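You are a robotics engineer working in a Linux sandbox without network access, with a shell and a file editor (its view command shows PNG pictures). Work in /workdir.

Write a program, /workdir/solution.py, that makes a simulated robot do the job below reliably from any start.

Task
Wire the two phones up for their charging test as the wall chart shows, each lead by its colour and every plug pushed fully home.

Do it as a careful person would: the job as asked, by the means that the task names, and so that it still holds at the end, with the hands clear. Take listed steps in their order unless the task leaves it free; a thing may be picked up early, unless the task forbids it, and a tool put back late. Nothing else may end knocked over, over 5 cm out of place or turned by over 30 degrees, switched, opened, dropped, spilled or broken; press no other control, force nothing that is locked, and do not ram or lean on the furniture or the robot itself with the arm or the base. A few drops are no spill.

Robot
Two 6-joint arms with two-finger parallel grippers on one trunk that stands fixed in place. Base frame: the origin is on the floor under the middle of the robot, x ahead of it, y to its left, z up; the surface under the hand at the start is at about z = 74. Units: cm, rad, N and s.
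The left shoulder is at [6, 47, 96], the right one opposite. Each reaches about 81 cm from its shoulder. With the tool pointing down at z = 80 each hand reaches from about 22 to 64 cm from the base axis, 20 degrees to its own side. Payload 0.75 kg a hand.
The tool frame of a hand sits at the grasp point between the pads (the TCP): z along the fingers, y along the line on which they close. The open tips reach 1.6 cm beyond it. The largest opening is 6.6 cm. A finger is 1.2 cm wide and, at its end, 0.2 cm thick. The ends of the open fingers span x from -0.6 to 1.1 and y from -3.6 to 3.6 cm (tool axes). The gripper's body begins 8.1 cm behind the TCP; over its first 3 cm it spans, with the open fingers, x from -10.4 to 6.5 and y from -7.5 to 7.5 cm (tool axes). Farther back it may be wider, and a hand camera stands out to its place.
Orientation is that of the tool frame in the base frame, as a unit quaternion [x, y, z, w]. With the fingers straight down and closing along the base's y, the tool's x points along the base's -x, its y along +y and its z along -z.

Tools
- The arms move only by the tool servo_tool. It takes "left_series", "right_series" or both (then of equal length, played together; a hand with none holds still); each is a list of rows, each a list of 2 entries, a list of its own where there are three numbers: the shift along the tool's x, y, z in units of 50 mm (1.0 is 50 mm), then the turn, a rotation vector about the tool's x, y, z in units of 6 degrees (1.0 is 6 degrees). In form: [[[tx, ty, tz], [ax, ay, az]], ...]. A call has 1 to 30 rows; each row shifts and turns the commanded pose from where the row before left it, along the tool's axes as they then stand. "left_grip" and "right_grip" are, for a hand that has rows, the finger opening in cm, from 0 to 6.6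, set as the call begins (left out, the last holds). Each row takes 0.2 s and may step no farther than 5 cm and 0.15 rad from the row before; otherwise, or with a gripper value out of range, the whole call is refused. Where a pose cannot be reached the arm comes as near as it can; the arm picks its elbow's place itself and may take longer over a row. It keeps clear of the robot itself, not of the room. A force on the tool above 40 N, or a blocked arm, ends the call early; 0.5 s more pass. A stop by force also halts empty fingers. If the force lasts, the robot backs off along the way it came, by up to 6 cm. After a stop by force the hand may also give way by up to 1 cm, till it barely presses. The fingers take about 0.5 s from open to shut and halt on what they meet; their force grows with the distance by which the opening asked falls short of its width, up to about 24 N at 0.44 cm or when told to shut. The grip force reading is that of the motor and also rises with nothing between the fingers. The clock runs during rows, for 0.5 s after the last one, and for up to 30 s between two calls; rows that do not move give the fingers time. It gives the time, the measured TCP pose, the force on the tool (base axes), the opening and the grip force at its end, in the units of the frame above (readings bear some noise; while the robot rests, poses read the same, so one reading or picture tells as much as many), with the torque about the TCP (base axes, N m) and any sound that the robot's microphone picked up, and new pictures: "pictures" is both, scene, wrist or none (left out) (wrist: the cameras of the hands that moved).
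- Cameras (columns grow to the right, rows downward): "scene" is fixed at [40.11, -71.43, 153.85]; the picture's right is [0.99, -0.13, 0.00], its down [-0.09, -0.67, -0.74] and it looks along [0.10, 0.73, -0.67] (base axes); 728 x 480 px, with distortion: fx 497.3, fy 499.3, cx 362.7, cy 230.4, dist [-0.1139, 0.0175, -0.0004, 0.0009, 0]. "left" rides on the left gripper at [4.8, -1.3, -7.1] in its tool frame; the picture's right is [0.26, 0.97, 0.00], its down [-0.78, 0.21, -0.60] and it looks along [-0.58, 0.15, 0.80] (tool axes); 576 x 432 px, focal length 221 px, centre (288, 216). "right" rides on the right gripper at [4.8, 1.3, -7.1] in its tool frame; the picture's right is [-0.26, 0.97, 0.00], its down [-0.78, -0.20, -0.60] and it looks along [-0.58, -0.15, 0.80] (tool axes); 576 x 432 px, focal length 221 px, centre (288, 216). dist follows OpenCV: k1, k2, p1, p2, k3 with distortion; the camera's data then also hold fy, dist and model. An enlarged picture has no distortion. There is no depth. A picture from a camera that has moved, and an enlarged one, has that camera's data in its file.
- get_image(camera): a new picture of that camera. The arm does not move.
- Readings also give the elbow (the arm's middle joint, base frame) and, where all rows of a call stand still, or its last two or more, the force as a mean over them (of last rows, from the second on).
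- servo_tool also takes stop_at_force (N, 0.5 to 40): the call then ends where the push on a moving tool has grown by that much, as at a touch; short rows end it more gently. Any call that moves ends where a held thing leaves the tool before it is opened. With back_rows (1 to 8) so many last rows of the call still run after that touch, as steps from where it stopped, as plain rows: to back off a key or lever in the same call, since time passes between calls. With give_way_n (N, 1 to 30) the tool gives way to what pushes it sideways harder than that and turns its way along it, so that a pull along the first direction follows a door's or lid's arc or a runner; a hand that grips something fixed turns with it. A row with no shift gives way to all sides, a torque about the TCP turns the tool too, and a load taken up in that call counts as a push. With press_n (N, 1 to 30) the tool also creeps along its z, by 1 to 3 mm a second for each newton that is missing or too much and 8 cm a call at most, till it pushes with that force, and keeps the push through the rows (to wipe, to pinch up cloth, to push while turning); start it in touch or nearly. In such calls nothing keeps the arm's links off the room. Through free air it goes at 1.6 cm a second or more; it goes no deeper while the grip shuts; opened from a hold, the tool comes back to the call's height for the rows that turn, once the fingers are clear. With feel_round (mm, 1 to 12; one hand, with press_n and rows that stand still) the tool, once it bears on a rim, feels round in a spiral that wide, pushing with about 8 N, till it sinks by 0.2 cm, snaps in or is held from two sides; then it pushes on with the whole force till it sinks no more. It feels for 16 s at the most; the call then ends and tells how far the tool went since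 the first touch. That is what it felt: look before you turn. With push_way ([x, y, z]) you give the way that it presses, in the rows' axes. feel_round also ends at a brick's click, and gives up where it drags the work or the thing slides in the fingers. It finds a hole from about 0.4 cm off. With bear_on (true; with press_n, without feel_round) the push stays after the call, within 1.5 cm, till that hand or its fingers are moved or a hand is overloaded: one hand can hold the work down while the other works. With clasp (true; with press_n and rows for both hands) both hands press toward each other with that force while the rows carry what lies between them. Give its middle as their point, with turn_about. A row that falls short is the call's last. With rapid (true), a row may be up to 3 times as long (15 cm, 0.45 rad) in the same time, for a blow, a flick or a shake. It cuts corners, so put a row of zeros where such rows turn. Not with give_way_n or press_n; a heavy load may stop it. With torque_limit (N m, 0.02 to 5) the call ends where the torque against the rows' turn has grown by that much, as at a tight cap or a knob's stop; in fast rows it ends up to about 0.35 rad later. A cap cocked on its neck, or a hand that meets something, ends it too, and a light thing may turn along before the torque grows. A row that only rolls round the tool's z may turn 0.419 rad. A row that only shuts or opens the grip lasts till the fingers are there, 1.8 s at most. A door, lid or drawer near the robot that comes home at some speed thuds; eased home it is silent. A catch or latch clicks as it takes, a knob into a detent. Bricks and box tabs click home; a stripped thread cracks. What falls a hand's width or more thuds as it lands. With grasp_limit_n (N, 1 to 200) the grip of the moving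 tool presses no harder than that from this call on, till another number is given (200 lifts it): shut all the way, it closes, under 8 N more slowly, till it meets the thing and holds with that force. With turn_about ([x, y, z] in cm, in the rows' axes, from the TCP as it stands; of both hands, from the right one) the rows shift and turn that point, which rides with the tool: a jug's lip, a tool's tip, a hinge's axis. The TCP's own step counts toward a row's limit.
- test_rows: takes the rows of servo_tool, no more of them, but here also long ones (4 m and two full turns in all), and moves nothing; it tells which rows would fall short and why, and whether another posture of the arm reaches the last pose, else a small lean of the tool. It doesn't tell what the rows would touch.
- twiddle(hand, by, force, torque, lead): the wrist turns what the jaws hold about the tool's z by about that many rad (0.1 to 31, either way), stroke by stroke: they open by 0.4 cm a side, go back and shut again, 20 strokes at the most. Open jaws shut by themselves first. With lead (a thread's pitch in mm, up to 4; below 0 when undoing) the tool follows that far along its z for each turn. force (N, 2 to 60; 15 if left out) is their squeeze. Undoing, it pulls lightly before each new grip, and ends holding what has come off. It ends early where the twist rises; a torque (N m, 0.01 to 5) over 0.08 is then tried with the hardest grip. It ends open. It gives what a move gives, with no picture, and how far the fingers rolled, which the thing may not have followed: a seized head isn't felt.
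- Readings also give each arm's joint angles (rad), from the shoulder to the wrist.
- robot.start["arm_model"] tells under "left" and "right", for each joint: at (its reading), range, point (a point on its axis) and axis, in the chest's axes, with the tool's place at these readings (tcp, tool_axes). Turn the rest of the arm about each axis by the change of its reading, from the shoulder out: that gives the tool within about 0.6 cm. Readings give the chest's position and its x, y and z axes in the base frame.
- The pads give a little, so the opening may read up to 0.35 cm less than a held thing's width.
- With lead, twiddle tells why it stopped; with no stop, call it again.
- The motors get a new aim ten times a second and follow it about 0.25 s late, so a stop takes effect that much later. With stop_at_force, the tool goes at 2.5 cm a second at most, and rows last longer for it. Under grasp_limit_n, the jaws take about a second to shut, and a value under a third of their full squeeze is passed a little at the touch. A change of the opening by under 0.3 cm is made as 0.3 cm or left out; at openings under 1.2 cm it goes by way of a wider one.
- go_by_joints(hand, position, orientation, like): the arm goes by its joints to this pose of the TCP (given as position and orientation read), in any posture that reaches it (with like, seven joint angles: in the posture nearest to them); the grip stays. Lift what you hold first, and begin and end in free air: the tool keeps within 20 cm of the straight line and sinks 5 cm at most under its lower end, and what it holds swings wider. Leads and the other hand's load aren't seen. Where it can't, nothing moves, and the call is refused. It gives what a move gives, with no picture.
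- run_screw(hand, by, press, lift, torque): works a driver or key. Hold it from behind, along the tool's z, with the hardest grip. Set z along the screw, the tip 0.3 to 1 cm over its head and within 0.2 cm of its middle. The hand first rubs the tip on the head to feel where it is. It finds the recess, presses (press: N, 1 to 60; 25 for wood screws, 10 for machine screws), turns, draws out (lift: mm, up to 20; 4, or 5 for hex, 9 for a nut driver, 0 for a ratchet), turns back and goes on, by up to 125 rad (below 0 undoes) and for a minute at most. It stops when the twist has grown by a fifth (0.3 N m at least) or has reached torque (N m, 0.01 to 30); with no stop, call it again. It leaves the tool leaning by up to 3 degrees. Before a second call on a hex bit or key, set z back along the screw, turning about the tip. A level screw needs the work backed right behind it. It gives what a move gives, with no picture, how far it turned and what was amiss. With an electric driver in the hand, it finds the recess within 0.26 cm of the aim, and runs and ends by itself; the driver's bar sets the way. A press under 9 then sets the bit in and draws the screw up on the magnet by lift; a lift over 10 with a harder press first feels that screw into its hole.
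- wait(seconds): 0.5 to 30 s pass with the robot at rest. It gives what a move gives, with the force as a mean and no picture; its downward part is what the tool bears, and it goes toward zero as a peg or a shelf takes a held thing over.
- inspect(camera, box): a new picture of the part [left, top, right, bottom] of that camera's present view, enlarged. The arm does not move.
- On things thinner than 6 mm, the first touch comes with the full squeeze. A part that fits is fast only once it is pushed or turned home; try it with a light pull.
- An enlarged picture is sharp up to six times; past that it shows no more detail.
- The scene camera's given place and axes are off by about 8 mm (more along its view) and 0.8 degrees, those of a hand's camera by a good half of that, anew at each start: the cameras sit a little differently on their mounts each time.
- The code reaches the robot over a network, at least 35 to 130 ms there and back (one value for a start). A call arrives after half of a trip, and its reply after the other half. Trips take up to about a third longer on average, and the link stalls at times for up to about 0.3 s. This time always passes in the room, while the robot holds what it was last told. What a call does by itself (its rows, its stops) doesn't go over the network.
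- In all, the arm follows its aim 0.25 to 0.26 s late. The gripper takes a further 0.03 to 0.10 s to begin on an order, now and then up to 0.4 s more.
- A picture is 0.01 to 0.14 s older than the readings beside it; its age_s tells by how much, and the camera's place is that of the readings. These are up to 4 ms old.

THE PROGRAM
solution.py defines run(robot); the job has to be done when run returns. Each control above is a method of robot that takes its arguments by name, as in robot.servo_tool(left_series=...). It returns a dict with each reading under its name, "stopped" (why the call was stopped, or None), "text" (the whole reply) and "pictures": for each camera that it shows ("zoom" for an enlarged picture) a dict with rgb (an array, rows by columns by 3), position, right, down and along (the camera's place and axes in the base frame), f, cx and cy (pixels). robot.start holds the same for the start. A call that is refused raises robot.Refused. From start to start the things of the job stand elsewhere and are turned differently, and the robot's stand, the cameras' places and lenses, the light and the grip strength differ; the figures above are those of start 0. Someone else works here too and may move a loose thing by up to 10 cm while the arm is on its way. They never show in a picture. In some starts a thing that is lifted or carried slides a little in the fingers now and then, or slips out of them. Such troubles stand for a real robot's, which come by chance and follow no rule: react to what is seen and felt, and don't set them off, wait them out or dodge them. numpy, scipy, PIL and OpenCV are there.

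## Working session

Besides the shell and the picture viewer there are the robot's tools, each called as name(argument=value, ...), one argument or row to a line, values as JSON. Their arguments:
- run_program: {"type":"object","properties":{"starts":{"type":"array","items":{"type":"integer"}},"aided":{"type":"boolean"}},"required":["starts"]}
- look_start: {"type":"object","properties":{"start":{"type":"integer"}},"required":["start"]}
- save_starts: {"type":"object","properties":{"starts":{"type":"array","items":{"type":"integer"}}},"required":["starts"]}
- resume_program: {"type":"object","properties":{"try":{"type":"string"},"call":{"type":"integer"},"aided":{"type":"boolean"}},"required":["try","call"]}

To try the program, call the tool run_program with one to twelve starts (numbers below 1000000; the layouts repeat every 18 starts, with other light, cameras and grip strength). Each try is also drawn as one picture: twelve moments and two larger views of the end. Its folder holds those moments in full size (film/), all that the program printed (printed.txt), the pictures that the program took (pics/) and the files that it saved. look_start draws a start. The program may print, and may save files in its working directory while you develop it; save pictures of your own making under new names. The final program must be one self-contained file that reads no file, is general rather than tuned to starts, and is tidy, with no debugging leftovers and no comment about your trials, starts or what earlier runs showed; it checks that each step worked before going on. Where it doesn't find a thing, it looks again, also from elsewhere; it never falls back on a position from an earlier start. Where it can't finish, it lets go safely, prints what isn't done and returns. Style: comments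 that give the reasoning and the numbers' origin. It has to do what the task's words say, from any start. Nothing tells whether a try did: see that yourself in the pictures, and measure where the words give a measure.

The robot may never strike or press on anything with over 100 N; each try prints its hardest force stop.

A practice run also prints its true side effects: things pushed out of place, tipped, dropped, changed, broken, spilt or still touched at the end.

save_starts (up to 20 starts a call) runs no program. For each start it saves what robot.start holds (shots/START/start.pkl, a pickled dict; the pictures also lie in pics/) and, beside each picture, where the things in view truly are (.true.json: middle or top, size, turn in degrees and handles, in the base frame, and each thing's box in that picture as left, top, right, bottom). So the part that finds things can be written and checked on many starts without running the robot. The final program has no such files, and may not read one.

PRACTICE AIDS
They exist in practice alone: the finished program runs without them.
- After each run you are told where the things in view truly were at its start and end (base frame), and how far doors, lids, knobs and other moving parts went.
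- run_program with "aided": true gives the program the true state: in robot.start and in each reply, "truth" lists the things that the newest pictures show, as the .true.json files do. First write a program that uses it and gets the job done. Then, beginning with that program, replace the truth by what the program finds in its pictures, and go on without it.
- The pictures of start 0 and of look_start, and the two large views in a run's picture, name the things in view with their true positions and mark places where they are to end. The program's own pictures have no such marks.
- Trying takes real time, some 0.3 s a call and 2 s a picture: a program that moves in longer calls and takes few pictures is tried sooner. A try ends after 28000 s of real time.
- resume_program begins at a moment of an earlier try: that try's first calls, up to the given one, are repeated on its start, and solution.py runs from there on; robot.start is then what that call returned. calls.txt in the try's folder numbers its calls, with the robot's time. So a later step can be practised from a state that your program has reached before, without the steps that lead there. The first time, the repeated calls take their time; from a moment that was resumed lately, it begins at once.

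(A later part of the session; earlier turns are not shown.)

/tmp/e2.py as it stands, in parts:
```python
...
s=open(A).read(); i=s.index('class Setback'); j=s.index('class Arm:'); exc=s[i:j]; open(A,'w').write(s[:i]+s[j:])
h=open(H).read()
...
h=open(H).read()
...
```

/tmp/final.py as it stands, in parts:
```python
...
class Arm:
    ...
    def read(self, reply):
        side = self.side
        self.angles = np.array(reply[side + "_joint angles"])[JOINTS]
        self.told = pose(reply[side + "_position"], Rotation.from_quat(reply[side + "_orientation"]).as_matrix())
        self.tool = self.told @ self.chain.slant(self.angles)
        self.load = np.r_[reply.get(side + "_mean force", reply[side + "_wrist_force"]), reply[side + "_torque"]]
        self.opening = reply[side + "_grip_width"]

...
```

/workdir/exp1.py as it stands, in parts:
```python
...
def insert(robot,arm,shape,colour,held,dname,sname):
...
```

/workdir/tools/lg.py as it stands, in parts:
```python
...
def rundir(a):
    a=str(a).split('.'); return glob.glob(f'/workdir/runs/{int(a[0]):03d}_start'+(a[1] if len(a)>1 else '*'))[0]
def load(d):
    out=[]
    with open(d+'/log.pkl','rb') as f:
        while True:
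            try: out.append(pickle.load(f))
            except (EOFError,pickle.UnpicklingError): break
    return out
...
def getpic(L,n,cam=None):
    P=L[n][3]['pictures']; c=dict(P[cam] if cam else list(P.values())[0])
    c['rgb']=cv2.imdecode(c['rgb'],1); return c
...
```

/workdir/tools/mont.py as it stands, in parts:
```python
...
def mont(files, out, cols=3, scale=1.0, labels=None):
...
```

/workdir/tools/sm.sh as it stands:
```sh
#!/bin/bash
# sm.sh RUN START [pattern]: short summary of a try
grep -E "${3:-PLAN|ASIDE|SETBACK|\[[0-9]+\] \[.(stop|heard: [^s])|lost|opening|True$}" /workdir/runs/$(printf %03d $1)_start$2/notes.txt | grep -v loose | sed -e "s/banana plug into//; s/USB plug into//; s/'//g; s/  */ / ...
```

run_program(
  starts=[111,112,116,117,121,133,140,205,318,1003],
  aided=true,
)

```text
start 111: the program ran to its end; ended at 736 s after 513 calls; force stops 0; side effects: none; picture: runs/034_start111/film.png
truly, at the start (base frame, cm): red lead middle [32.9, 20.5, 74.3]; red banana plug middle [45.3, 21.3, 74.5], turned -105.0 degrees; red banana plug middle [43.2, 13.6, 74.5], turned -105.0 degrees; black lead middle [26.1, 30.7, 74.3]; black banana plug middle [38.0, 34.4, 74.5], turned -91.0 degrees; black banana plug middle [37.8, 26.4, 74.5], turned -91.0 degrees; blue lead middle [31.0, -5.9, 74.2]; blue wide usb plug middle [42.4, -1.9, 74.5], turned -90.0 degrees; blue small usb plug middle [42.4, -9.9, 74.4], turned -90.0 degrees; white lead middle [28.3, -17.2, 74.2]; white wide usb plug middle [40.1, -14.4, 74.5], turned -96.0 degrees; white small usb plug middle [39.2, -22.4, 74.4], turned -96.0 degrees; phone holder middle [58.5, -14.9, 76.3], turned -86.0 degrees; charge meter middle [60.5, 9.2, 78.8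], turned -88.0 degrees
truly, at the end (base frame, cm): red lead middle [40.6, 18.1, 76.1]; red banana plug middle [51.6, 26.3, 78.0], turned -83.0 degrees; red banana plug middle [52.3, 11.9, 78.0], turned -88.0 degrees; black lead middle [40.3, 23.6, 76.0]; black banana plug middle [50.9, 32.2, 78.0], turned -83.0 degrees; black banana plug middle [52.2, 16.4, 78.0], turned -88.0 degrees; blue lead middle [41.2, -9.5, 76.0]; blue wide usb plug middle [52.4, 1.4, 78.0], turned -88.0 degrees; blue small usb plug middle [49.9, -20.9, 78.0], turned -89.0 degrees; white lead middle [40.2, -0.6, 76.0]; white wide usb plug middle [52.3, 6.1, 78.0], turned -88.0 degrees; white small usb plug middle [49.3, -10.0, 78.0], turned -86.0 degrees; bench supply middle [61.8, 30.6, 81.5], turned -83.0 degrees

start 112: the program ran to its end; ended at 970 s after 654 calls; force stops 1, the hardest at 48 N; side effects: none; picture: runs/034_start112/film.png
truly, at the start (base frame, cm): red lead middle [32.7, 2.5, 74.3]; red banana plug middle [44.2, 7.4, 74.5], turned -86.0 degrees; red banana plug middle [44.8, -0.6, 74.5], turned -86.0 degrees; black lead middle [27.1, 24.6, 74.3]; black banana plug middle [39.6, 24.0, 74.5], turned -112.0 degrees; black banana plug middle [36.6, 16.5, 74.5], turned -112.0 degrees; blue lead middle [30.3, -2.7, 74.3]; blue wide usb plug middle [40.9, 3.3, 74.5], turned -80.0 degrees; blue small usb plug middle [42.3, -4.6, 74.4], turned -80.0 degrees; white lead middle [28.9, -18.2, 74.2]; white wide usb plug middle [40.3, -14.3, 74.5], turned -91.0 degrees; white small usb plug middle [40.3, -22.3, 74.4], turned -91.0 degrees; bench supply middle [60.8, 31.3, 81.5], turned -83.0 degrees; charge meter middle [59.8, 11.3, 78.8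], turned -86.0 degrees; phone holder middle [64.6, -13.2, 76.3], turned -85.0 degrees
truly, at the end (base frame, cm): red lead middle [39.7, 19.3, 76.1]; red banana plug middle [50.6, 27.1, 78.0], turned -83.0 degrees; red banana plug middle [51.6, 13.8, 78.0], turned -86.0 degrees; black lead middle [39.3, 24.9, 76.0]; black banana plug middle [49.9, 33.1, 78.0], turned -83.0 degrees; black banana plug middle [51.3, 18.3, 78.0], turned -86.0 degrees; blue lead middle [44.2, -9.2, 76.0]; white lead middle [42.8, -1.7, 76.1]; white wide usb plug middle [51.6, 8.0, 78.0], turned -86.0 degrees; white small usb plug middle [55.3, -8.4, 78.0], turned -86.0 degrees; bench supply middle [60.8, 31.3, 81.5], turned -83.0 degrees

start 116: the program ran to its end; ended at 676 s after 478 calls; force stops 0; side effects: none; picture: runs/034_start116/film.png
truly, at the start (base frame, cm): red lead middle [36.1, 14.1, 74.3]; red banana plug middle [48.4, 16.0, 74.5], turned -100.0 degrees; red banana plug middle [47.0, 8.1, 74.5], turned -100.0 degrees; black lead middle [34.7, 27.6, 74.3]; black banana plug middle [45.8, 33.4, 74.5], turned -81.0 degrees; black banana plug middle [47.0, 25.5, 74.5], turned -81.0 degrees; blue lead middle [33.9, -2.8, 74.2]; blue wide usb plug middle [46.0, -3.7, 74.5], turned -114.0 degrees; blue small usb plug middle [42.7, -11.0, 74.4], turned -114.0 degrees; white lead middle [34.5, -16.9, 74.2]; white wide usb plug middle [46.3, -19.3, 74.5], turned -121.0 degrees; white small usb plug middle [42.2, -26.2, 74.4], turned -121.0 degrees; charge meter middle [62.0, 5.0, 78.8], turned -85.0 degrees; phone holder middle [61.8, -19.3, 76.3], turned -95.0 degrees; bench supply middle [66.7, 25.0, 81.5], turned -82.0 degrees
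truly, at the end (base frame, cm): red lead middle [43.8, 13.9, 76.0]; red banana plug middle [56.7, 20.5, 78.0], turned -82.0 degrees; red banana plug middle [53.7, 7.3, 78.0], turned -85.0 degrees; black lead middle [43.3, 18.9, 76.0]; black banana plug middle [55.8, 26.5, 78.0], turned -82.0 degrees; black banana plug middle [53.3, 11.8, 78.0], turned -85.0 degrees; blue lead middle [43.1, -13.2, 76.0]; blue wide usb plug middle [54.4, -3.2, 78.0], turned -84.0 degrees; blue small usb plug middle [52.5, -24.0, 78.0], turned -95.0 degrees; white lead middle [42.8, -5.0, 76.1]; white wide usb plug middle [54.0, 1.5, 78.0], turned -85.0 degrees; white small usb plug middle [53.3, -13.1, 78.0], turned -94.0 degrees

start 117: the program ran to its end; ended at 786 s after 544 calls; force stops 0; side effects: none; picture: runs/034_start117/film.png
truly, at the start (base frame, cm): red lead middle [34.3, 10.0, 74.3]; red banana plug middle [46.5, 12.7, 74.5], turned -96.0 degrees; red banana plug middle [45.7, 4.7, 74.5], turned -96.0 degrees; black lead middle [25.3, 27.8, 74.3]; black banana plug middle [36.1, 34.1, 74.5], turned -78.0 degrees; black banana plug middle [37.7, 26.3, 74.5], turned -78.0 degrees; blue lead middle [27.2, -0.2, 74.2]; blue wide usb plug middle [39.1, 2.3, 74.5], turned -98.0 degrees; blue small usb plug middle [38.0, -5.6, 74.4], turned -98.0 degrees; white lead middle [28.0, -18.9, 74.2]; white wide usb plug middle [38.7, -13.4, 74.5], turned -82.0 degrees; white small usb plug middle [39.9, -21.4, 74.4], turned -82.0 degrees; charge meter middle [59.3, 11.1, 78.8], turned -89.0 degrees; bench supply middle [66.7, 31.6, 81.5], turned -79.0 degrees
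truly, at the end (base frame, cm): red lead middle [43.9, 19.8, 78.8]; red banana plug middle [56.9, 26.6, 78.0], turned -79.0 degrees; red banana plug middle [51.2, 13.9, 78.0], turned -89.0 degrees; black lead middle [42.2, 26.2, 76.0]; black banana plug middle [55.7, 32.5, 78.0], turned -79.0 degrees; black banana plug middle [51.1, 18.4, 78.0], turned -89.0 degrees; blue lead middle [43.7, -8.7, 76.0]; blue wide usb plug middle [51.1, 3.4, 78.0], turned -88.0 degrees; blue small usb plug middle [56.1, -19.2, 78.0], turned -94.0 degrees; white lead middle [43.4, -1.4, 76.1]; white wide usb plug middle [51.0, 8.1, 78.0], turned -89.0 degrees; white small usb plug middle [56.9, -8.2, 78.0], turned -94.0 degrees

start 121: the program ran to its end; ended at 774 s after 526 calls; force stops 0; side effects: none; picture: runs/034_start121/film.png
truly, at the start (base frame, cm): red lead middle [31.0, -2.3, 74.3]; red banana plug middle [42.2, 3.4, 74.5], turned -82.0 degrees; red banana plug middle [43.2, -4.4, 74.5], turned -80.0 degrees; black lead middle [31.0, 24.7, 74.3]; black banana plug middle [42.8, 28.7, 74.5], turned -90.0 degrees; black banana plug middle [42.8, 20.7, 74.5], turned -90.0 degrees; blue lead middle [27.5, -11.9, 74.3]; blue wide usb plug middle [38.3, -3.9, 74.5], turned -62.0 degrees; blue small usb plug middle [38.0, -12.1, 74.4], turned -68.0 degrees; white lead middle [30.3, -25.1, 74.2]; white wide usb plug middle [42.4, -25.8, 74.5], turned -113.0 degrees; white small usb plug middle [39.3, -33.2, 74.4], turned -113.0 degrees; charge meter middle [58.0, 0.5, 78.8], turned -90.0 degrees; bench supply middle [65.9, 19.6, 81.5], turned -86.0 degrees; phone holder middle [56.7, -23.3, 76.3], turned -91.0 degrees
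truly, at the end (base frame, cm): red lead middle [41.6, 11.2, 76.0]; red banana plug middle [55.6, 15.8, 78.0], turned -86.0 degrees; red banana plug middle [50.0, 3.5, 78.0], turned -90.0 degrees; black lead middle [41.4, 16.0, 76.0]; black banana plug middle [55.1, 21.8, 78.0], turned -86.0 degrees; black banana plug middle [50.0, 8.0, 78.0], turned -90.0 degrees; blue lead middle [38.5, -17.3, 76.0]; blue wide usb plug middle [49.7, -7.0, 78.0], turned -90.0 degrees; blue small usb plug middle [47.6, -28.6, 78.0], turned -93.0 degrees; white lead middle [38.0, -8.7, 76.0]; white wide usb plug middle [49.7, -2.3, 78.0], turned -90.0 degrees; white small usb plug middle [47.8, -17.6, 78.1], turned -91.0 degrees; phone holder middle [56.7, -23.3, 76.3], turned -91.0 degrees

start 133: the program ran to its end; ended at 886 s after 605 calls; force stops 0; side effects: none; picture: runs/034_start133/film.png
truly, at the start (base frame, cm): red lead middle [32.0, -6.8, 74.3]; red banana plug middle [43.3, -1.9, 74.5], turned -90.0 degrees; red banana plug middle [44.3, -9.8, 74.5], turned -85.0 degrees; black lead middle [30.2, 11.9, 74.3]; black banana plug middle [42.4, 14.3, 74.5], turned -98.0 degrees; black banana plug middle [41.4, 6.4, 74.5], turned -98.0 degrees; blue lead middle [25.8, -8.0, 74.3]; blue wide usb plug middle [38.1, -7.2, 74.5], turned -106.0 degrees; blue small usb plug middle [35.6, -14.7, 74.4], turned -102.0 degrees; white lead middle [30.9, -25.2, 74.2]; white wide usb plug middle [42.9, -23.6, 74.5], turned -102.0 degrees; white small usb plug middle [41.2, -31.5, 74.4], turned -102.0 degrees; phone holder middle [57.5, -29.4, 76.3], turned -92.0 degrees; bench supply middle [60.5, 14.4, 81.5], turned -92.0 degrees; charge meter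 middle [58.1, -4.5, 78.8], turned -87.0 degrees
truly, at the end (base frame, cm): red lead middle [38.4, 4.7, 76.2]; red banana plug middle [49.8, 11.9, 78.0], turned -92.0 degrees; red banana plug middle [49.9, -1.9, 78.0], turned -87.0 degrees; black lead middle [38.6, 10.5, 76.0]; black banana plug middle [50.0, 17.9, 78.0], turned -92.0 degrees; black banana plug middle [49.6, 2.6, 78.0], turned -87.0 degrees; blue lead middle [40.1, -21.8, 75.9]; blue wide usb plug middle [50.2, -12.5, 78.0], turned -87.0 degrees; blue small usb plug middle [48.4, -34.6, 78.0], turned -94.0 degrees; white lead middle [39.0, -17.1, 75.9]; white wide usb plug middle [49.9, -7.8, 78.0], turned -86.0 degrees; white small usb plug middle [48.8, -23.7, 78.0], turned -91.0 degrees; phone holder middle [57.5, -29.4, 76.3], turned -92.0 degrees

start 140: the program ran to its end; ended at 950 s after 636 calls; force stops 0; side effects: none; picture: runs/034_start140/film.png
truly, at the start (base frame, cm): red lead middle [37.8, 15.5, 74.3]; red banana plug middle [49.5, 19.9, 74.5], turned -88.0 degrees; red banana plug middle [49.7, 11.9, 74.5], turned -88.0 degrees; black lead middle [28.6, 23.4, 74.2]; black banana plug middle [41.2, 24.3, 74.5], turned -104.0 degrees; black banana plug middle [39.0, 16.7, 74.6], turned -103.0 degrees; blue lead middle [32.1, 2.6, 74.2]; blue wide usb plug middle [43.5, 6.6, 74.5], turned -90.0 degrees; blue small usb plug middle [43.5, -1.4, 74.4], turned -90.0 degrees; white lead middle [34.5, -13.7, 74.2]; white wide usb plug middle [46.2, -10.8, 74.5], turned -95.0 degrees; white small usb plug middle [45.5, -18.7, 74.4], turned -95.0 degrees; phone holder middle [61.2, -13.9, 76.3], turned -90.0 degrees; charge meter middle [62.6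, 11.8, 78.8], turned -86.0 degrees
truly, at the end (base frame, cm): red lead middle [45.2, 18.9, 78.5]; red banana plug middle [56.8, 27.6, 78.0], turned -91.0 degrees; red banana plug middle [54.5, 14.2, 78.0], turned -86.0 degrees; black lead middle [44.4, 26.9, 76.1]; black banana plug middle [57.0, 33.6, 78.0], turned -91.0 degrees; black banana plug middle [54.1, 18.7, 78.0], turned -86.0 degrees; blue lead middle [43.6, -7.3, 76.0]; blue wide usb plug middle [54.9, 3.7, 78.0], turned -85.0 degrees; blue small usb plug middle [52.2, -19.2, 78.0], turned -92.0 degrees; white lead middle [42.9, 1.3, 76.0]; white wide usb plug middle [54.6, 8.4, 78.0], turned -86.0 degrees; white small usb plug middle [52.3, -8.3, 78.0], turned -90.0 degrees

start 205: the program ran to its end; ended at 881 s after 574 calls; force stops 0; side effects: none; picture: runs/034_start205/film.png
truly, at the start (base frame, cm): red lead middle [32.0, -6.8, 74.3]; red banana plug middle [43.3, -1.8, 74.5], turned -90.0 degrees; red banana plug middle [44.3, -9.8, 74.5], turned -84.0 degrees; black lead middle [30.2, 11.9, 74.3]; black banana plug middle [42.4, 14.3, 74.5], turned -98.0 degrees; black banana plug middle [41.4, 6.4, 74.5], turned -98.0 degrees; blue lead middle [25.8, -8.0, 74.3]; blue wide usb plug middle [38.1, -7.2, 74.5], turned -106.0 degrees; blue small usb plug middle [35.6, -14.7, 74.4], turned -102.0 degrees; white lead middle [30.9, -25.1, 74.2]; white wide usb plug middle [42.9, -23.6, 74.5], turned -102.0 degrees; white small usb plug middle [41.3, -31.4, 74.4], turned -102.0 degrees; charge meter middle [58.1, -4.5, 78.8], turned -87.0 degrees; bench supply middle [60.5, 14.5, 81.5], turned -92.0 degrees; phone holder middle [57.5, -29.4, 76.3], turned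 -92.0 degrees
truly, at the end (base frame, cm): red lead middle [38.4, 4.7, 76.3]; red banana plug middle [49.8, 11.9, 78.0], turned -92.0 degrees; red banana plug middle [49.9, -1.9, 78.0], turned -87.0 degrees; black lead middle [38.6, 10.5, 76.0]; black banana plug middle [50.0, 17.9, 78.0], turned -92.0 degrees; black banana plug middle [49.6, 2.6, 78.0], turned -87.0 degrees; blue lead middle [39.5, -22.5, 75.9]; blue wide usb plug middle [50.1, -12.5, 78.0], turned -85.0 degrees; blue small usb plug middle [48.4, -34.7, 77.9], turned -91.0 degrees; white lead middle [42.1, -17.5, 77.8]; white wide usb plug middle [49.9, -7.7, 78.0], turned -89.0 degrees; white small usb plug middle [41.9, -34.1, 74.7], turned -180.0 degrees; phone holder middle [57.5, -29.4, 76.3], turned -92.0 degrees
Not done: white small USB plug into holder white phone: the socket cannot be reached with the plug.

start 318: the program ran to its end; ended at 1099 s after 719 calls; force stops 0; side effects: none; picture: runs/034_start318/film.png
truly, at the start (base frame, cm): red lead middle [33.3, 0.8, 74.3]; red banana plug middle [45.8, 1.4, 74.5], turned -106.0 degrees; red banana plug middle [43.6, -6.3, 74.5], turned -106.0 degrees; black lead middle [30.2, 15.2, 74.3]; black banana plug middle [42.6, 13.4, 74.5], turned -117.0 degrees; black banana plug middle [38.9, 6.3, 74.5], turned -117.0 degrees; blue lead middle [34.3, -22.0, 74.2]; blue wide usb plug middle [43.5, -14.2, 74.5], turned -69.0 degrees; blue small usb plug middle [46.4, -21.6, 74.4], turned -69.0 degrees; white lead middle [32.0, -38.4, 74.2]; white wide usb plug middle [42.7, -32.9, 74.5], turned -82.0 degrees; white small usb plug middle [43.9, -40.8, 74.4], turned -82.0 degrees; charge meter middle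 [57.7, -8.6, 78.8], turned -88.0 degrees; bench supply middle [61.3, 13.0, 81.5], turned -79.0 degrees; phone holder middle [63.2, -33.1, 76.3], turned -85.0 degrees
truly, at the end (base frame, cm): red lead middle [39.1, 0.8, 76.1]; red banana plug middle [51.5, 8.0, 78.0], turned -79.0 degrees; red banana plug middle [49.6, -5.8, 78.0], turned -88.0 degrees; black lead middle [38.6, 5.8, 76.1]; black banana plug middle [50.3, 13.9, 78.0], turned -79.0 degrees; black banana plug middle [49.4, -1.3, 78.0], turned -88.0 degrees; blue lead middle [42.7, -29.3, 75.9]; blue wide usb plug middle [49.6, -16.3, 78.0], turned -89.0 degrees; blue small usb plug middle [54.8, -39.3, 78.0], turned -87.0 degrees; white lead middle [44.6, -20.9, 76.9]; white wide usb plug middle [49.4, -11.7, 77.9], turned -85.0 degrees; white small usb plug middle [53.8, -28.4, 78.0], turned -85.0 degrees; phone holder middle [63.2, -33.1, 76.3], turned -85.0 degrees

start 1003: the program ran to its end; ended at 978 s after 607 calls; force stops 0; side effects: none; picture: runs/034_start1003/film.png
truly, at the start (base frame, cm): red lead middle [31.0, -2.3, 74.3]; red banana plug middle [42.2, 3.4, 74.5], turned -82.0 degrees; red banana plug middle [43.2, -4.4, 74.5], turned -80.0 degrees; black lead middle [31.0, 24.7, 74.3]; black banana plug middle [42.8, 28.7, 74.5], turned -90.0 degrees; black banana plug middle [42.8, 20.7, 74.5], turned -90.0 degrees; blue lead middle [27.5, -11.9, 74.3]; blue wide usb plug middle [38.3, -3.9, 74.5], turned -62.0 degrees; blue small usb plug middle [38.0, -12.1, 74.4], turned -68.0 degrees; white lead middle [30.3, -25.1, 74.2]; white wide usb plug middle [42.4, -25.8, 74.5], turned -113.0 degrees; white small usb plug middle [39.3, -33.2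, 74.4], turned -113.0 degrees; phone holder middle [56.7, -23.3, 76.3], turned -91.0 degrees; charge meter middle [58.0, 0.5, 78.8], turned -90.0 degrees
truly, at the end (base frame, cm): red lead middle [41.6, 11.2, 76.0]; red banana plug middle [55.6, 15.8, 78.0], turned -86.0 degrees; red banana plug middle [50.0, 3.5, 78.0], turned -90.0 degrees; black lead middle [41.4, 16.1, 76.0]; black banana plug middle [55.1, 21.8, 78.0], turned -86.0 degrees; black banana plug middle [50.0, 8.0, 78.0], turned -90.0 degrees; blue lead middle [38.5, -17.1, 75.8]; blue wide usb plug middle [49.7, -7.0, 78.0], turned -90.0 degrees; blue small usb plug middle [47.6, -28.5, 77.8], turned -95.0 degrees; white lead middle [41.0, -12.0, 77.7]; white wide usb plug middle [49.6, -2.2, 78.0], turned -92.0 degrees; white small usb plug middle [41.2, -28.4, 74.6], turned -148.0 degrees; phone holder middle [56.7, -23.3, 76.3], turned -91.0 degrees
Not done: white small USB plug into holder white phone: the plug is not where it was.
```

```bash
cd /workdir && cp -r src old/src_034; for s in 205 1003 112 318 133; do echo "== $s"; bash tools/sm.sh 34 $s 'OPTIONS|PLAN|ASIDE|DRAW|SETBACK|MISS|stop|pop|lost|opening|RESYNC|thud|reach' | grep -v -E "(red|black) (meter|supply) (PLUS|MINUS) [01]\.|OPTIONS \[\((red|black)"; done 2>&1 | cut -c1-220
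```

```text
== 205
52 R OPTIONS [(blue, meter, 7), (blue, holder, 1), (white, meter, 3), (white, holder, 6)]
66 R ASIDE blue wide meter OUT B [39.49 -7.99 74.48] [ 0. 0. -17.] [ 43. -14. 74.48] [0. 0. 2.7] 64 False
288 R OPTIONS [(blue, meter, 6), (blue, holder, 1), (white, meter, 2), (white, holder, 6)]
288 R ASIDE white small holder white phone [ 42.32 -32.3 74.41] [ 0. 0. -12.4] [ 40. -40. 74.41] [ 0. 0. -2.] 64 False
310 R OPTIONS [(blue, meter, 6), (blue, holder, 0), (white, meter, 2), (white, holder, 6)]
310 R PLAN blue small holder blue phone 0.57 right 76 0 0.57
351 R OPTIONS [(blue, meter, 3), (white, meter, 1), (white, holder, 6)]
351 R ASIDE blue wide meter OUT B [ 41.97 -12.95 74.48] [ 0. 0. 46.] [ 38. -12. 74.48] [0. 0. 2.5] 64 False
372 R OPTIONS [(blue, meter, 3), (white, meter, 0), (white, holder, 6)]
372 R PLAN white wide meter OUT A 0.58 right 52 0 0.65
421 R OPTIONS [(blue, meter, 0), (white, holder, 2)]
421 R PLAN blue wide meter OUT B 0.52 right 70 0 0.78
469 R OPTIONS [(white, holder, 2)]
469 R ASIDE white small holder white phone [ 40.47 -35.94 74.41] [ -0. -0. -94.8] [ 40. -40. 74.41] [ 0. 0. -1.9] 82 True
480 R opening 0.78
482 L SETBACK white small holder white phone the fingers have missed the plug
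492 R OPTIONS [(white, holder, 0)]
492 R PLAN white small holder white phone 0.0 None 0 0 0.91
492 R DRAW white small holder white phone [ 41.66 -35.89 74.41] [ 0. 0. -89.7] [-4.8 0. 1.36] [ 0. 146. 0.]
494 L SETBACK white small holder white phone the plug is not where it was
504 R OPTIONS [(white, holder, 0)]
504 R PLAN white small holder white phone 0.0 None 0 0 0.92
504 R DRAW white small holder white phone [ 41.64 -35.85 74.41] [ 0. 0. -89.7] [-4.8 0. 1.36] [ 0. 146. 0.]
506 L SETBACK white small holder white phone the plug is not where it was
516 R OPTIONS [(white, holder, 0)]
516 R PLAN white small holder white phone 0.0 None 0 0 0.91
516 R DRAW white small holder white phone [ 41.64 -35.86 74.41] [ 0. 0. -89.7] [-4.8 0. 1.36] [ 0. 146. 0.]
518 L SETBACK white small holder white phone the plug is not where it was
528 R OPTIONS [(white, holder, 0)]
528 R PLAN white small holder white phone 0.0 None 0 0 0.91
528 L SETBACK white small holder white phone the socket cannot be reached with the plug
537 R OPTIONS [(white, holder, 0)]
537 R PLAN white small holder white phone 0.0 None 0 0 0.92
537 L SETBACK white small holder white phone the socket cannot be reached with the plug
== 1003
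55 R OPTIONS [(blue, meter, 9), (blue, holder, 1), (white, meter, 3), (white, holder, 6)]
67 R ASIDE blue wide meter OUT B [39.76 -3.06 74.48] [ 0. 0. 29.2] [42. -8. 74.48] [0. 0. 0.1] 82 True
285 R OPTIONS [(blue, meter, 6), (blue, holder, 1), (white, meter, 2), (white, holder, 6)]
285 R ASIDE white wide meter OUT A [ 44.19 -26.01 74.48] [ 0. 0. -22.6] [ 40. -20. 74.48] [ 0. 0. -0.1] 64 False
305 R OPTIONS [(blue, meter, 6), (blue, holder, 0), (white, meter, 2), (white, holder, 6)]
305 R PLAN blue small holder blue phone 0.88 right 46 0 0.88
343 R OPTIONS [(blue, meter, 3), (white, meter, 1), (white, holder, 6)]
343 R ASIDE blue wide meter OUT B [41.91 -7.44 74.48] [ 0. 0. 41.4] [38. -5. 74.48] [ 0. 0. -0.1] 64 False
364 R OPTIONS [(blue, meter, 3), (white, meter, 0), (white, holder, 6)]
364 R PLAN white wide meter OUT A 0.69 right 46 0 0.69
409 R OPTIONS [(blue, meter, 1), (white, holder, 2)]
409 R ASIDE white small holder white phone [ 40.87 -31.46 74.41] [ 0. 0. -69.9] [ 39. -34. 74.41] [ 0. 0. -0.4] 82 True
426 R OPTIONS [(blue, meter, 0), (white, holder, 0)]
426 R PLAN blue wide meter OUT B 0.76 right 64 0 0.89
479 R OPTIONS [(white, holder, 2)]
479 R ASIDE white small holder white phone [ 41.51 -29.09 74.41] [ 0. 0. -63.4] [ 40. -33. 74.41] [ 0. 0. -0.4] 48 True
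491 L SETBACK white small holder white phone the plug is not where it was
501 R OPTIONS [(white, holder, 0)]
501 R PLAN white small holder white phone 0.3 right 40 0 0.97
505 L SETBACK white small holder white phone the plug is not where it was
515 R OPTIONS [(white, holder, 0)]
515 R PLAN white small holder white phone 0.34 right 40 0 0.97
519 L SETBACK white small holder white phone the plug is not where it was
529 R OPTIONS [(white, holder, 0)]
529 R PLAN white small holder white phone 0.35 right 40 0 0.97
533 L SETBACK white small holder white phone the plug is not where it was
543 R OPTIONS [(white, holder, 0)]
543 R PLAN white small holder white phone 0.29 right 40 0 0.97
547 L SETBACK white small holder white phone the plug is not where it was
557 R OPTIONS [(white, holder, 0)]
557 R PLAN white small holder white phone 0.32 right 40 0 0.97
561 L SETBACK white small holder white phone the plug is not where it was
== 112
55 R OPTIONS [(blue, meter, 1), (blue, holder, 1), (white, meter, 3), (white, holder, 6)]
67 L ASIDE blue wide meter OUT B [42.33 3.56 74.48] [ 0. 0. 10.7] [41. -3. 74.48] [0. 0. 4.3] 64 False
 [139] [stopped in row 9 (left hand): the force on the tool passed its limit at 48 N (the readings are from after the ]
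139 L SETBACK black meter MINUS the arm was held up on its way to the plug
163 R OPTIONS [(blue, meter, 1), (blue, holder, 3), (white, meter, 3), (white, holder, 6)]
166 L SETBACK black meter MINUS the plug is not where it was
190 R OPTIONS [(blue, meter, 1), (blue, holder, 3), (white, meter, 3), (white, holder, 6)]
190 R ASIDE red meter PLUS [45.35 -0.22 74.55] [0. 0. 1.6] [36. 4. 74.55] [0. 0. 4.2] 64 False
213 R OPTIONS [(blue, meter, 1), (blue, holder, 3), (white, meter, 3), (white, holder, 6)]
273 R OPTIONS [(blue, meter, 1), (blue, holder, 3), (white, meter, 2), (white, holder, 6)]
273 L ASIDE black meter MINUS [37.36 15.36 74.55] [ 0. 0. -49.3] [42. 19. 74.55] [0. 0. 4.2] 76 False
338 R RESYNC [-0.35 0.3 2.06]
355 R OPTIONS [(blue, meter, 0), (blue, holder, 3), (white, meter, 1), (white, holder, 6)]
355 R PLAN blue wide meter OUT B 0.47 left 46 0 0.59
405 R OPTIONS [(blue, holder, 4), (white, meter, 0), (white, holder, 9)]
405 R PLAN white wide meter OUT A 0.0 None 0 0 0.93
405 R ASIDE white wide meter OUT A [ 41.92 -14.2 74.48] [0. 0. 0.1] [37. 6. 74.48] [0. 0. 3.7] 64 False
426 R OPTIONS [(blue, holder, 0), (white, meter, 0), (white, holder, 4)]
426 R PLAN blue small holder blue phone 0.81 right 58 0 0.97
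468 R OPTIONS [(white, meter, 0), (white, holder, 6)]
468 R PLAN white wide meter OUT A 0.0 None 0 0 0.93
468 R ASIDE white wide meter OUT A [43.03 -6.31 74.48] [0. 0. 7.3] [39. 8. 74.48] [0. 0. 3.7] 56 False
487 R OPTIONS [(white, meter, 0), (white, holder, 0)]
487 R PLAN white wide meter OUT A 0.93 left 52 0 0.93
535 R OPTIONS [(white, holder, 0)]
535 R PLAN white small holder white phone 0.98 right 58 0 0.97
== 318
54 R OPTIONS [(blue, meter, 6), (blue, holder, 1), (white, meter, 1), (white, holder, 6)]
167 R OPTIONS [(blue, meter, 6), (blue, holder, 1), (white, meter, 1), (white, holder, 6)]
167 L ASIDE black meter MINUS [42.71 3. 74.55] [ 0. 0. -23.6] [40. 10. 74.55] [0. 0. 2.6] 64 False
197 R OPTIONS [(blue, meter, 6), (blue, holder, 1), (white, meter, 1), (white, holder, 6)]
197 L ASIDE black meter MINUS [42.19 6.21 74.55] [ 0. 0. -25.] [42. 11. 74.55] [0. 0. 2.6] 64 False
315 R OPTIONS [(blue, meter, 6), (blue, holder, 0), (white, meter, 1)]
315 R PLAN blue small holder blue phone 0.7 right 70 0 0.72
361 R OPTIONS [(blue, meter, 5), (white, meter, 1), (white, holder, 8)]
361 R ASIDE blue wide meter OUT B [ 44.37 -13.76 74.48] [ 0. 0. 64.1] [ 38. -15. 74.48] [0. 0. 2.5] 64 False
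380 R OPTIONS [(blue, meter, 5), (white, meter, 1), (white, holder, 8)]
380 R ASIDE blue wide meter OUT B [ 38.54 -13.5 74.48] [ 0. 0. 60.5] [ 43. -23. 74.48] [0. 0. 2.5] 64 False
399 R OPTIONS [(blue, meter, 4), (white, meter, 0), (white, holder, 8)]
399 R PLAN white wide meter OUT A 0.49 right 52 0 0.76
447 R OPTIONS [(blue, meter, 1), (white, holder, 0)]
447 R PLAN white small holder white phone 0.76 right 40 0 0.76
484 R OPTIONS [(blue, meter, 0)]
484 R PLAN blue wide meter OUT B 0.55 right 70 0 0.74
556 R opening 1.68
558 L SETBACK white wide meter OUT A a cord is caught in the fingers
620 R opening 1.65
622 L SETBACK white wide meter OUT A a cord is caught in the fingers
658 R opening 1.75
660 L SETBACK white wide meter OUT A a cord is caught in the fingers
== 133
53 R OPTIONS [(blue, meter, 7), (blue, holder, 1), (white, meter, 3), (white, holder, 6)]
67 R ASIDE blue wide meter OUT B [39.35 -7.9 74.48] [ 0. 0. -16.6] [ 43. -14. 74.48] [0. 0. 2.7] 64 False
293 R OPTIONS [(blue, meter, 6), (blue, holder, 1), (white, meter, 2), (white, holder, 6)]
293 R ASIDE white small holder white phone [ 42.2 -32.3 74.41] [ 0. 0. -12.2] [ 40. -40. 74.41] [ 0. 0. -2.] 64 False
316 R OPTIONS [(blue, meter, 6), (blue, holder, 0), (white, meter, 2), (white, holder, 6)]
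316 R PLAN blue small holder blue phone 0.57 right 76 0 0.57
358 R OPTIONS [(blue, meter, 3), (white, meter, 1), (white, holder, 6)]
358 R ASIDE blue wide meter OUT B [ 42.27 -12.7 74.48] [ 0. 0. 44.2] [ 38. -12. 74.48] [0. 0. 2.7] 64 False
379 R OPTIONS [(blue, meter, 3), (white, meter, 0), (white, holder, 6)]
379 R PLAN white wide meter OUT A 0.55 right 52 0 0.66
437 R OPTIONS [(blue, meter, 1), (white, holder, 2)]
437 R ASIDE white small holder white phone [ 40.31 -38.44 74.41] [ 0. 0. -72.1] [ 38. -40. 74.41] [ 0. 0. -2.2] 82 True
454 R OPTIONS [(blue, meter, 0), (white, holder, 0)]
454 R PLAN blue wide meter OUT B 0.53 right 70 0 0.77
470 L SETBACK blue wide meter OUT B another cord lies across the plug
481 R OPTIONS [(blue, meter, 0)]
481 R PLAN blue wide meter OUT B 0.52 right 52 0 0.79
536 R OPTIONS [(white, holder, 0)]
536 R PLAN white small holder white phone 0.92 right 58 0 0.92
```

```bash
cd /workdir && cat > tools/ov.py <<'EOF'
"""ov.py RUN.START side cols scale [from to]: the overview pictures of a run (the whole picture before 'loose' notes), cropped"""
import sys,re; sys.path.insert(0,'/workdir/tools'); from lg import *; from mont import mont
d=rundir(sys.argv[1]); L=load(d); side=sys.argv[2]; lo,hi=(int(sys.argv[5]),int(sys.argv[6])) if len(sys.argv)>6 else (0,1e9)
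ns=[int(l.split()[0]) for l in open(d+'/notes.txt') if ' OPTIONS' in l and l.split()[1]==side]
ims=[];lab=[]
for n in ns:
    while L[n][1]!='get_image': n-=1
    if lo<=n<=hi:
        im=getpic(L,n)['rgb'][:230,60:520]; ims.append(np.ascontiguousarray(im[::-1,::-1])); lab.append(str(n))
mont(ims,'view/a.png',int(sys.argv[3]),float(sys.argv[4]),lab)
EOF
python3 tools/ov.py 34.205 R 3 1 0 495; cp view/a.png view/b.png;  python3 tools/ov.py 34.1003 R 3 1 0 505
```

```text
(no output)
```

View /workdir/view/b.png

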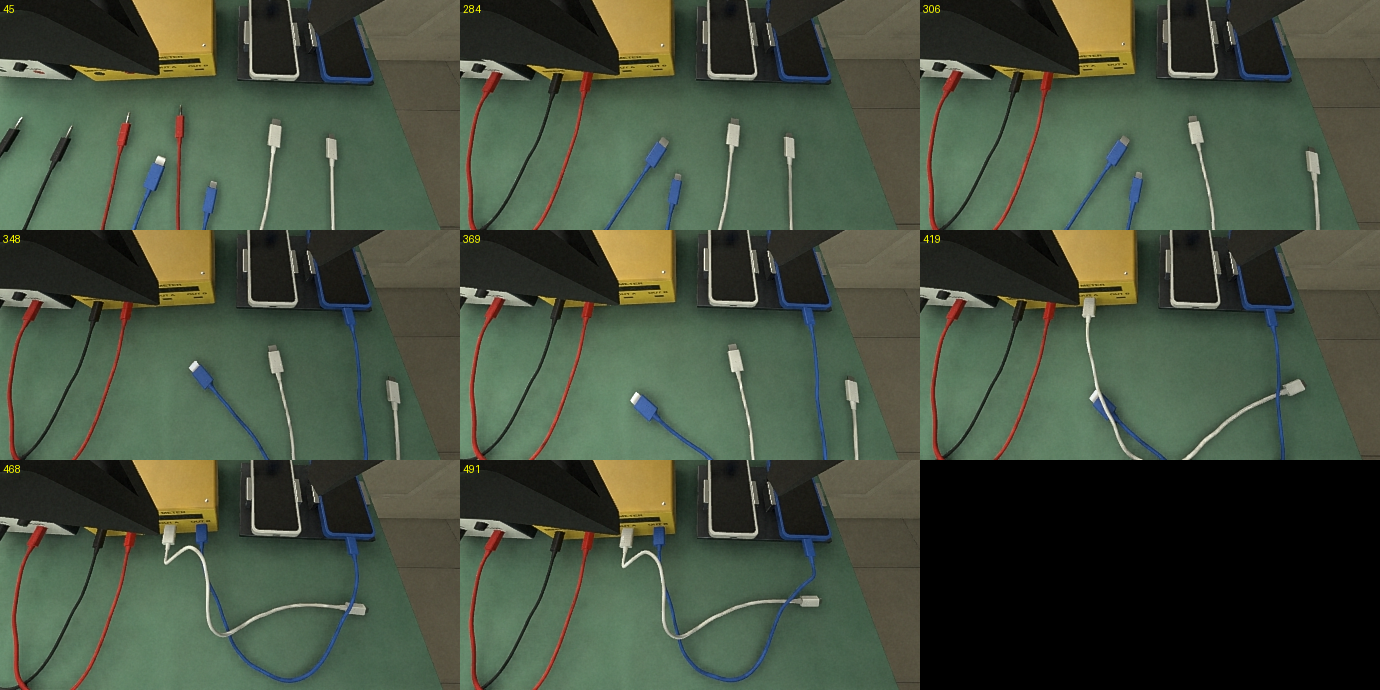

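View /workdir/view/a.png

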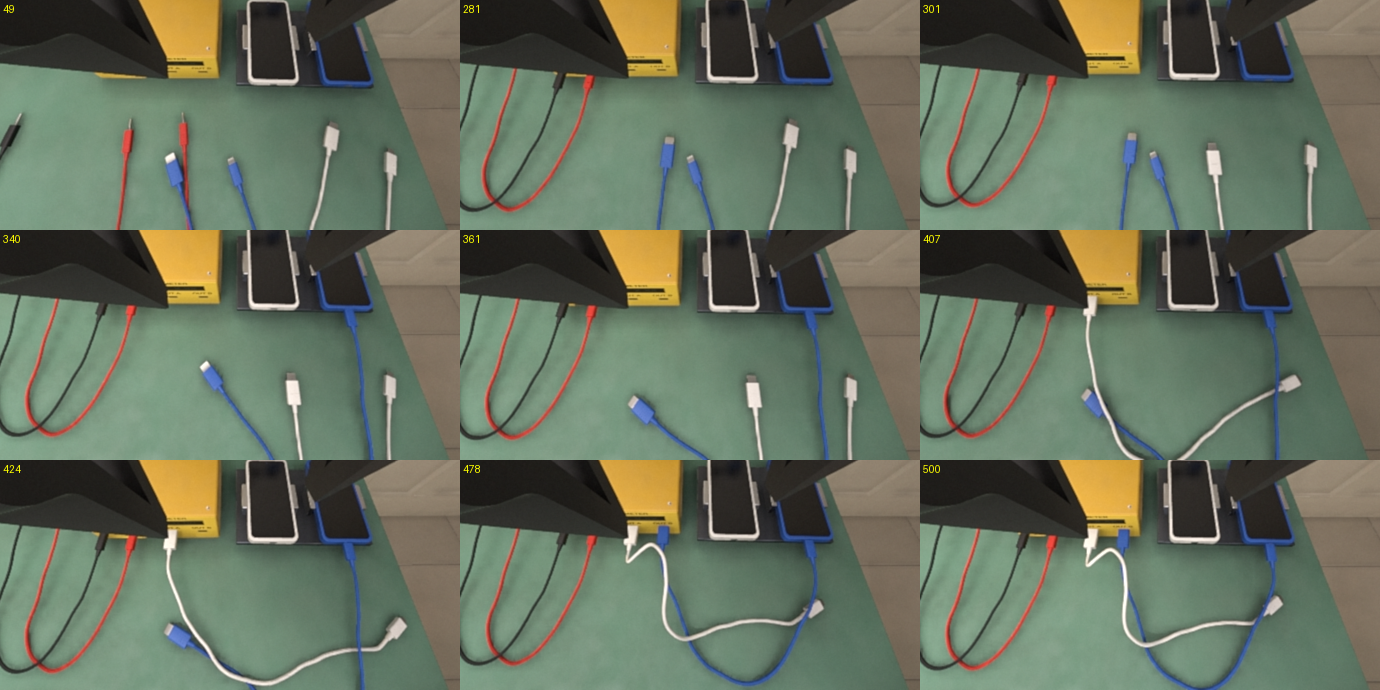

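```bash
cd /workdir && cat > /tmp/as.py <<'EOF'
import re,glob,sys,numpy as np
rows=[]
for f in sum([sorted(glob.glob(f'runs/{r}_start*/notes.txt')) for r in sys.argv[1:]],[]):
    ls=open(f).read().split('\n'); homes=set()
    for i,l in enumerate(ls):
        m=re.match(r'(\d+) ([LR]) PLAN (\w+) (\w+).*into (\w+) ',l)
        if m and not any('ASIDE' in x or 'DRAW' in x for x in ls[i+1:i+2]): homes.add(m.group(3,5))
        m=re.match(r'(\d+) ([LR]) ASIDE (\w+) (\w+).*into (\w+) [^\[]*(\[.*)',l)
        if m:
            v=[float(x) for x in re.findall(r'-?\d+\.?\d*',m.group(6))]
            c=[]
            for x in ls[i+1:]:
                if 'OPTIONS' in x and c: break
                if 'SETBACK' in x: break
                k=re.match(r'\d+ [LR] loose %s %s[^\[]*(\[.*)'%m.group(3,4),x)
                if k: c.append([float(y) for y in re.findall(r'-?\d+\.?\d*',k.group(1))])
            if c:
                c=np.array([r[:6] for r in c]); r=c[np.argmin(np.hypot(c[:,0]-v[6],c[:,1]-v[7]))]
                w=lambda x,y,h:(x-1.6*np.cos(np.radians(h)),y-1.6*np.sin(np.radians(h)))
                a,b,e=w(v[0],v[1],v[5]),w(v[6],v[7],v[11]),w(r[0],r[1],r[5])
                ph=any(h[0]==m.group(3) and h[1]!=m.group(5) for h in homes)
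                print(f[5:17].ljust(12),m.group(3)[:5].ljust(5),m.group(5)[:3],'Phome' if ph else '     ','want dx %5.1f dy %5.1f | miss dx %5.1f dy %5.1f head %4.0f -> %4.0f'%(b[0]-a[0],b[1]-a[1],e[0]-b[0],e[1]-b[1],v[5],r[5]))
EOF
python3 /tmp/as.py 032 033 034 | sort -k2,4 -s
```

```text
032_start10/ black met       want dx  -1.6 dy   3.4 | miss dx   1.4 dy   0.3 head   34 ->   45
033_start10/ black met       want dx  -1.7 dy   3.4 | miss dx   1.5 dy   0.2 head   33 ->   44
032_start12/ black met Phome want dx  -4.9 dy   5.3 | miss dx   2.1 dy  -3.1 head  -23 ->  -38
032_start12/ black met Phome want dx  -2.1 dy   4.1 | miss dx   1.9 dy  -3.7 head  -38 ->  -39
032_start15/ black met Phome want dx  -5.6 dy   4.5 | miss dx   1.5 dy  -1.3 head  -32 ->  -52
032_start15/ black met Phome want dx  -1.4 dy  -7.7 | miss dx   1.1 dy  -0.6 head  -52 ->  -46
032_start2/n black met Phome want dx  -1.1 dy   6.1 | miss dx   1.5 dy  -1.6 head   -4 ->    3
032_start2/n black met Phome want dx  -0.5 dy   3.6 | miss dx   3.2 dy  -2.2 head    3 ->   -7
033_start0/n black met Phome want dx  -1.0 dy   4.6 | miss dx   2.7 dy  -2.7 head   -8 ->  -17
033_start0/n black met Phome want dx  -2.7 dy   3.7 | miss dx   2.6 dy  -3.7 head  -17 ->  -19
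033_start14/ black met Phome want dx  -1.9 dy  11.2 | miss dx   1.2 dy  -1.5 head  -64 ->  -61
033_start14/ black met Phome want dx   1.8 dy   3.5 | miss dx   1.1 dy  -1.0 head  -61 ->  -43
033_start15/ black met Phome want dx  -5.6 dy   4.6 | miss dx   1.2 dy  -1.9 head  -33 ->  -54
033_start15/ black met Phome want dx  -5.2 dy  -1.1 | miss dx   0.9 dy  -1.2 head  -54 ->  -57
033_start2/n black met Phome want dx  -3.4 dy   6.2 | miss dx   2.2 dy  -2.6 head   -4 ->  -11
033_start2/n black met Phome want dx  -2.2 dy   3.6 | miss dx   2.9 dy  -2.9 head  -11 ->  -11
034_start112 black met Phome want dx   4.1 dy   2.3 | miss dx   0.7 dy  -0.7 head  -49 ->  -26
034_start140 black met Phome want dx  -2.0 dy  11.8 | miss dx   1.2 dy  -1.8 head  -70 ->  -57
034_start140 black met Phome want dx   1.8 dy   3.8 | miss dx   1.3 dy  -1.5 head  -57 ->  -41
034_start318 black met Phome want dx  -2.8 dy   6.3 | miss dx   2.3 dy  -3.0 head  -24 ->  -25
034_start318 black met Phome want dx  -0.3 dy   4.0 | miss dx   2.6 dy  -3.3 head  -25 ->  -16
033_start0/n black sup       want dx  -3.9 dy  -2.5 | miss dx   0.2 dy  -0.1 head  -16 ->  -11
032_start6/n blue  hol Phome want dx   5.7 dy  -1.7 | miss dx   0.8 dy   2.1 head  -71 ->  -40
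034_start117 blue  hol Phome want dx   3.9 dy   3.2 | miss dx   1.4 dy  -0.5 head  -43 ->  -17
033_start1/n blue  met       want dx   5.4 dy  -5.7 | miss dx  -0.1 dy  -0.2 head    2 ->   -9
033_start7/n blue  met       want dx   3.4 dy  -6.5 | miss dx  -0.1 dy   0.2 head  -17 ->  -18
034_start100 blue  met       want dx   2.0 dy  -4.2 | miss dx  -0.0 dy   0.3 head   29 ->    1
034_start112 blue  met       want dx  -1.4 dy  -6.4 | miss dx   0.5 dy  -0.1 head   11 ->   -5
034_start121 blue  met       want dx   2.3 dy  -4.4 | miss dx   0.2 dy   0.3 head   29 ->    1
034_start133 blue  met       want dx   3.6 dy  -6.6 | miss dx  -0.1 dy   0.4 head  -17 ->  -17
034_start205 blue  met       want dx   3.4 dy  -6.6 | miss dx  -0.1 dy   0.3 head  -17 ->  -14
032_start12/ blue  met Phome want dx   2.7 dy  -5.0 | miss dx   0.4 dy  -0.2 head   64 ->   35
032_start12/ blue  met Phome want dx   2.6 dy  -5.8 | miss dx   1.9 dy   0.4 head   59 ->   43
033_start7/n blue  met Phome want dx  -4.8 dy   1.9 | miss dx   0.7 dy  -0.1 head   45 ->   56
034_start100 blue  met Phome want dx  -4.3 dy   3.5 | miss dx   0.9 dy   0.2 head   41 ->   56
034_start133 blue  met Phome want dx  -4.7 dy   1.7 | miss dx   0.5 dy  -0.2 head   44 ->   61
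034_start205 blue  met Phome want dx  -4.5 dy   2.0 | miss dx   0.7 dy   0.0 head   46 ->   56
034_start318 blue  met Phome want dx  -7.3 dy   0.1 | miss dx   1.4 dy   0.2 head   64 ->   60
034_start318 blue  met Phome want dx   3.6 dy  -8.2 | miss dx   1.1 dy   0.1 head   60 ->   24
034_start112 red   met       want dx  -9.3 dy   4.1 | miss dx   1.1 dy  -1.9 head    2 ->  -16
032_start15/ red   sup       want dx  -4.4 dy   9.0 | miss dx   0.2 dy   0.9 head   29 ->   34
033_start15/ red   sup       want dx  -8.3 dy   5.2 | miss dx   0.3 dy   0.7 head   29 ->   35
032_start12/ white hol       want dx  -6.3 dy   2.8 | miss dx   0.4 dy  -0.3 head    8 ->    6
033_start1/n white hol       want dx  -0.8 dy   3.6 | miss dx   0.5 dy  -0.2 head    8 ->   15
033_start7/n white hol       want dx  -2.3 dy  -7.9 | miss dx   0.4 dy  -0.0 head  -13 ->  -16
034_start133 white hol       want dx  -2.2 dy  -8.0 | miss dx   0.6 dy  -0.3 head  -12 ->  -16
034_start205 white hol       want dx  -2.4 dy  -8.0 | miss dx   0.3 dy  -0.2 head  -12 ->  -16
032_start10/ white hol Phome want dx  -1.4 dy  -4.3 | miss dx   0.8 dy   1.1 head  -46 ->  -58
032_start11/ white hol Phome want dx  -4.6 dy  -2.9 | miss dx   1.2 dy   0.5 head  -58 ->  -56
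032_start15/ white hol Phome want dx   5.8 dy  -2.9 | miss dx   1.0 dy   0.8 head  -71 ->  -58
032_start15/ white hol Phome want dx  -5.3 dy  -2.4 | miss dx   1.1 dy   0.5 head  -53 ->  -54
032_start16/ white hol Phome want dx  -5.8 dy  -2.8 | miss dx   1.2 dy   0.5 head  -53 ->  -63
032_start2/n white hol Phome want dx  -2.4 dy  -3.6 | miss dx   0.7 dy   0.6 head  -55 ->  -63
032_start6/n white hol Phome want dx   3.1 dy   3.6 | miss dx   0.9 dy   0.6 head  -64 ->  -42
032_start6/n white hol Phome want dx   1.0 dy   7.4 | miss dx   0.5 dy   0.4 head  -44 ->  -18
033_start0/n white hol Phome want dx  -2.2 dy  -3.9 | miss dx   0.5 dy   0.6 head  -61 ->  -55
033_start10/ white hol Phome want dx  -1.2 dy  -6.3 | miss dx   0.6 dy   0.9 head  -44 ->  -62
033_start14/ white hol Phome want dx  -3.4 dy  -6.5 | miss dx   1.7 dy   1.0 head  -59 ->  -55
033_start15/ white hol Phome want dx   1.5 dy   8.0 | miss dx   1.3 dy   0.0 head  -69 ->  -44
033_start2/n white hol Phome want dx  -2.4 dy  -3.6 | miss dx   0.3 dy   0.6 head  -54 ->  -62
033_start5/n white hol Phome want dx  -5.2 dy  -2.4 | miss dx   1.2 dy   1.2 head  -60 ->  -60
033_start7/n white hol Phome want dx  -2.3 dy  -3.1 | miss dx   1.5 dy   0.4 head  -73 ->  -60
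034_start100 white hol Phome want dx  -2.9 dy  -4.0 | miss dx   1.4 dy   0.8 head  -70 ->  -55
034_start111 white hol Phome want dx  -3.3 dy  -4.7 | miss dx   1.5 dy   0.3 head  -70 ->  -52
034_start116 white hol Phome want dx  -2.2 dy  -3.9 | miss dx   1.0 dy   0.7 head  -65 ->  -61
034_start121 white hol Phome want dx  -2.8 dy  -5.1 | miss dx   1.4 dy   0.8 head  -70 ->  -57
034_start133 white hol Phome want dx  -3.4 dy  -3.0 | miss dx   1.2 dy   0.3 head  -72 ->  -59
034_start140 white hol Phome want dx  -3.1 dy  -6.1 | miss dx   2.9 dy   2.0 head  -57 ->  -51
034_start140 white hol Phome want dx  -4.9 dy  -2.0 | miss dx   0.9 dy   1.1 head  -51 ->  -54
032_start12/ white met       want dx   2.2 dy   3.8 | miss dx  -0.1 dy   0.1 head   -1 ->   -0
032_start15/ white met       want dx   4.2 dy   4.4 | miss dx   0.2 dy  -0.0 head   34 ->    1
033_start1/n white met       want dx  -4.7 dy  15.0 | miss dx   1.0 dy  -0.4 head    8 ->   11
033_start14/ white met       want dx  -7.9 dy  17.4 | miss dx   0.5 dy  -0.1 head   -5 ->   37
033_start15/ white met       want dx   4.3 dy   4.4 | miss dx   0.6 dy   0.2 head   34 ->    3
033_start5/n white met       want dx  -7.7 dy  20.8 | miss dx   0.8 dy   0.3 head  -19 ->   36
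034_start100 white met       want dx  -4.3 dy   5.4 | miss dx   0.6 dy   0.6 head  -23 ->    0
034_start111 white met       want dx  -7.6 dy  22.0 | miss dx   0.5 dy   0.1 head   -6 ->   36
034_start112 white met       want dx  -4.9 dy  20.1 | miss dx   0.2 dy   0.2 head    0 ->   34
034_start112 white met       want dx  -4.0 dy  14.4 | miss dx   0.2 dy   0.1 head    7 ->   34
034_start117 white met       want dx  -3.0 dy  19.2 | miss dx   0.2 dy  -0.2 head    7 ->   31
034_start117 white met       want dx  -4.4 dy  12.0 | miss dx   0.3 dy  -0.3 head   22 ->   30
034_start121 white met       want dx  -4.2 dy   5.4 | miss dx   0.9 dy   0.4 head  -23 ->   -0
034_start140 white met       want dx  -7.7 dy  16.7 | miss dx   0.5 dy  -0.2 head   -6 ->   33
032_start17/ white met Phome want dx  -0.3 dy   4.6 | miss dx   1.0 dy   0.1 head   -4 ->   18
032_start17/ white met Phome want dx   0.0 dy   4.9 | miss dx   0.9 dy   0.2 head   18 ->   33
```

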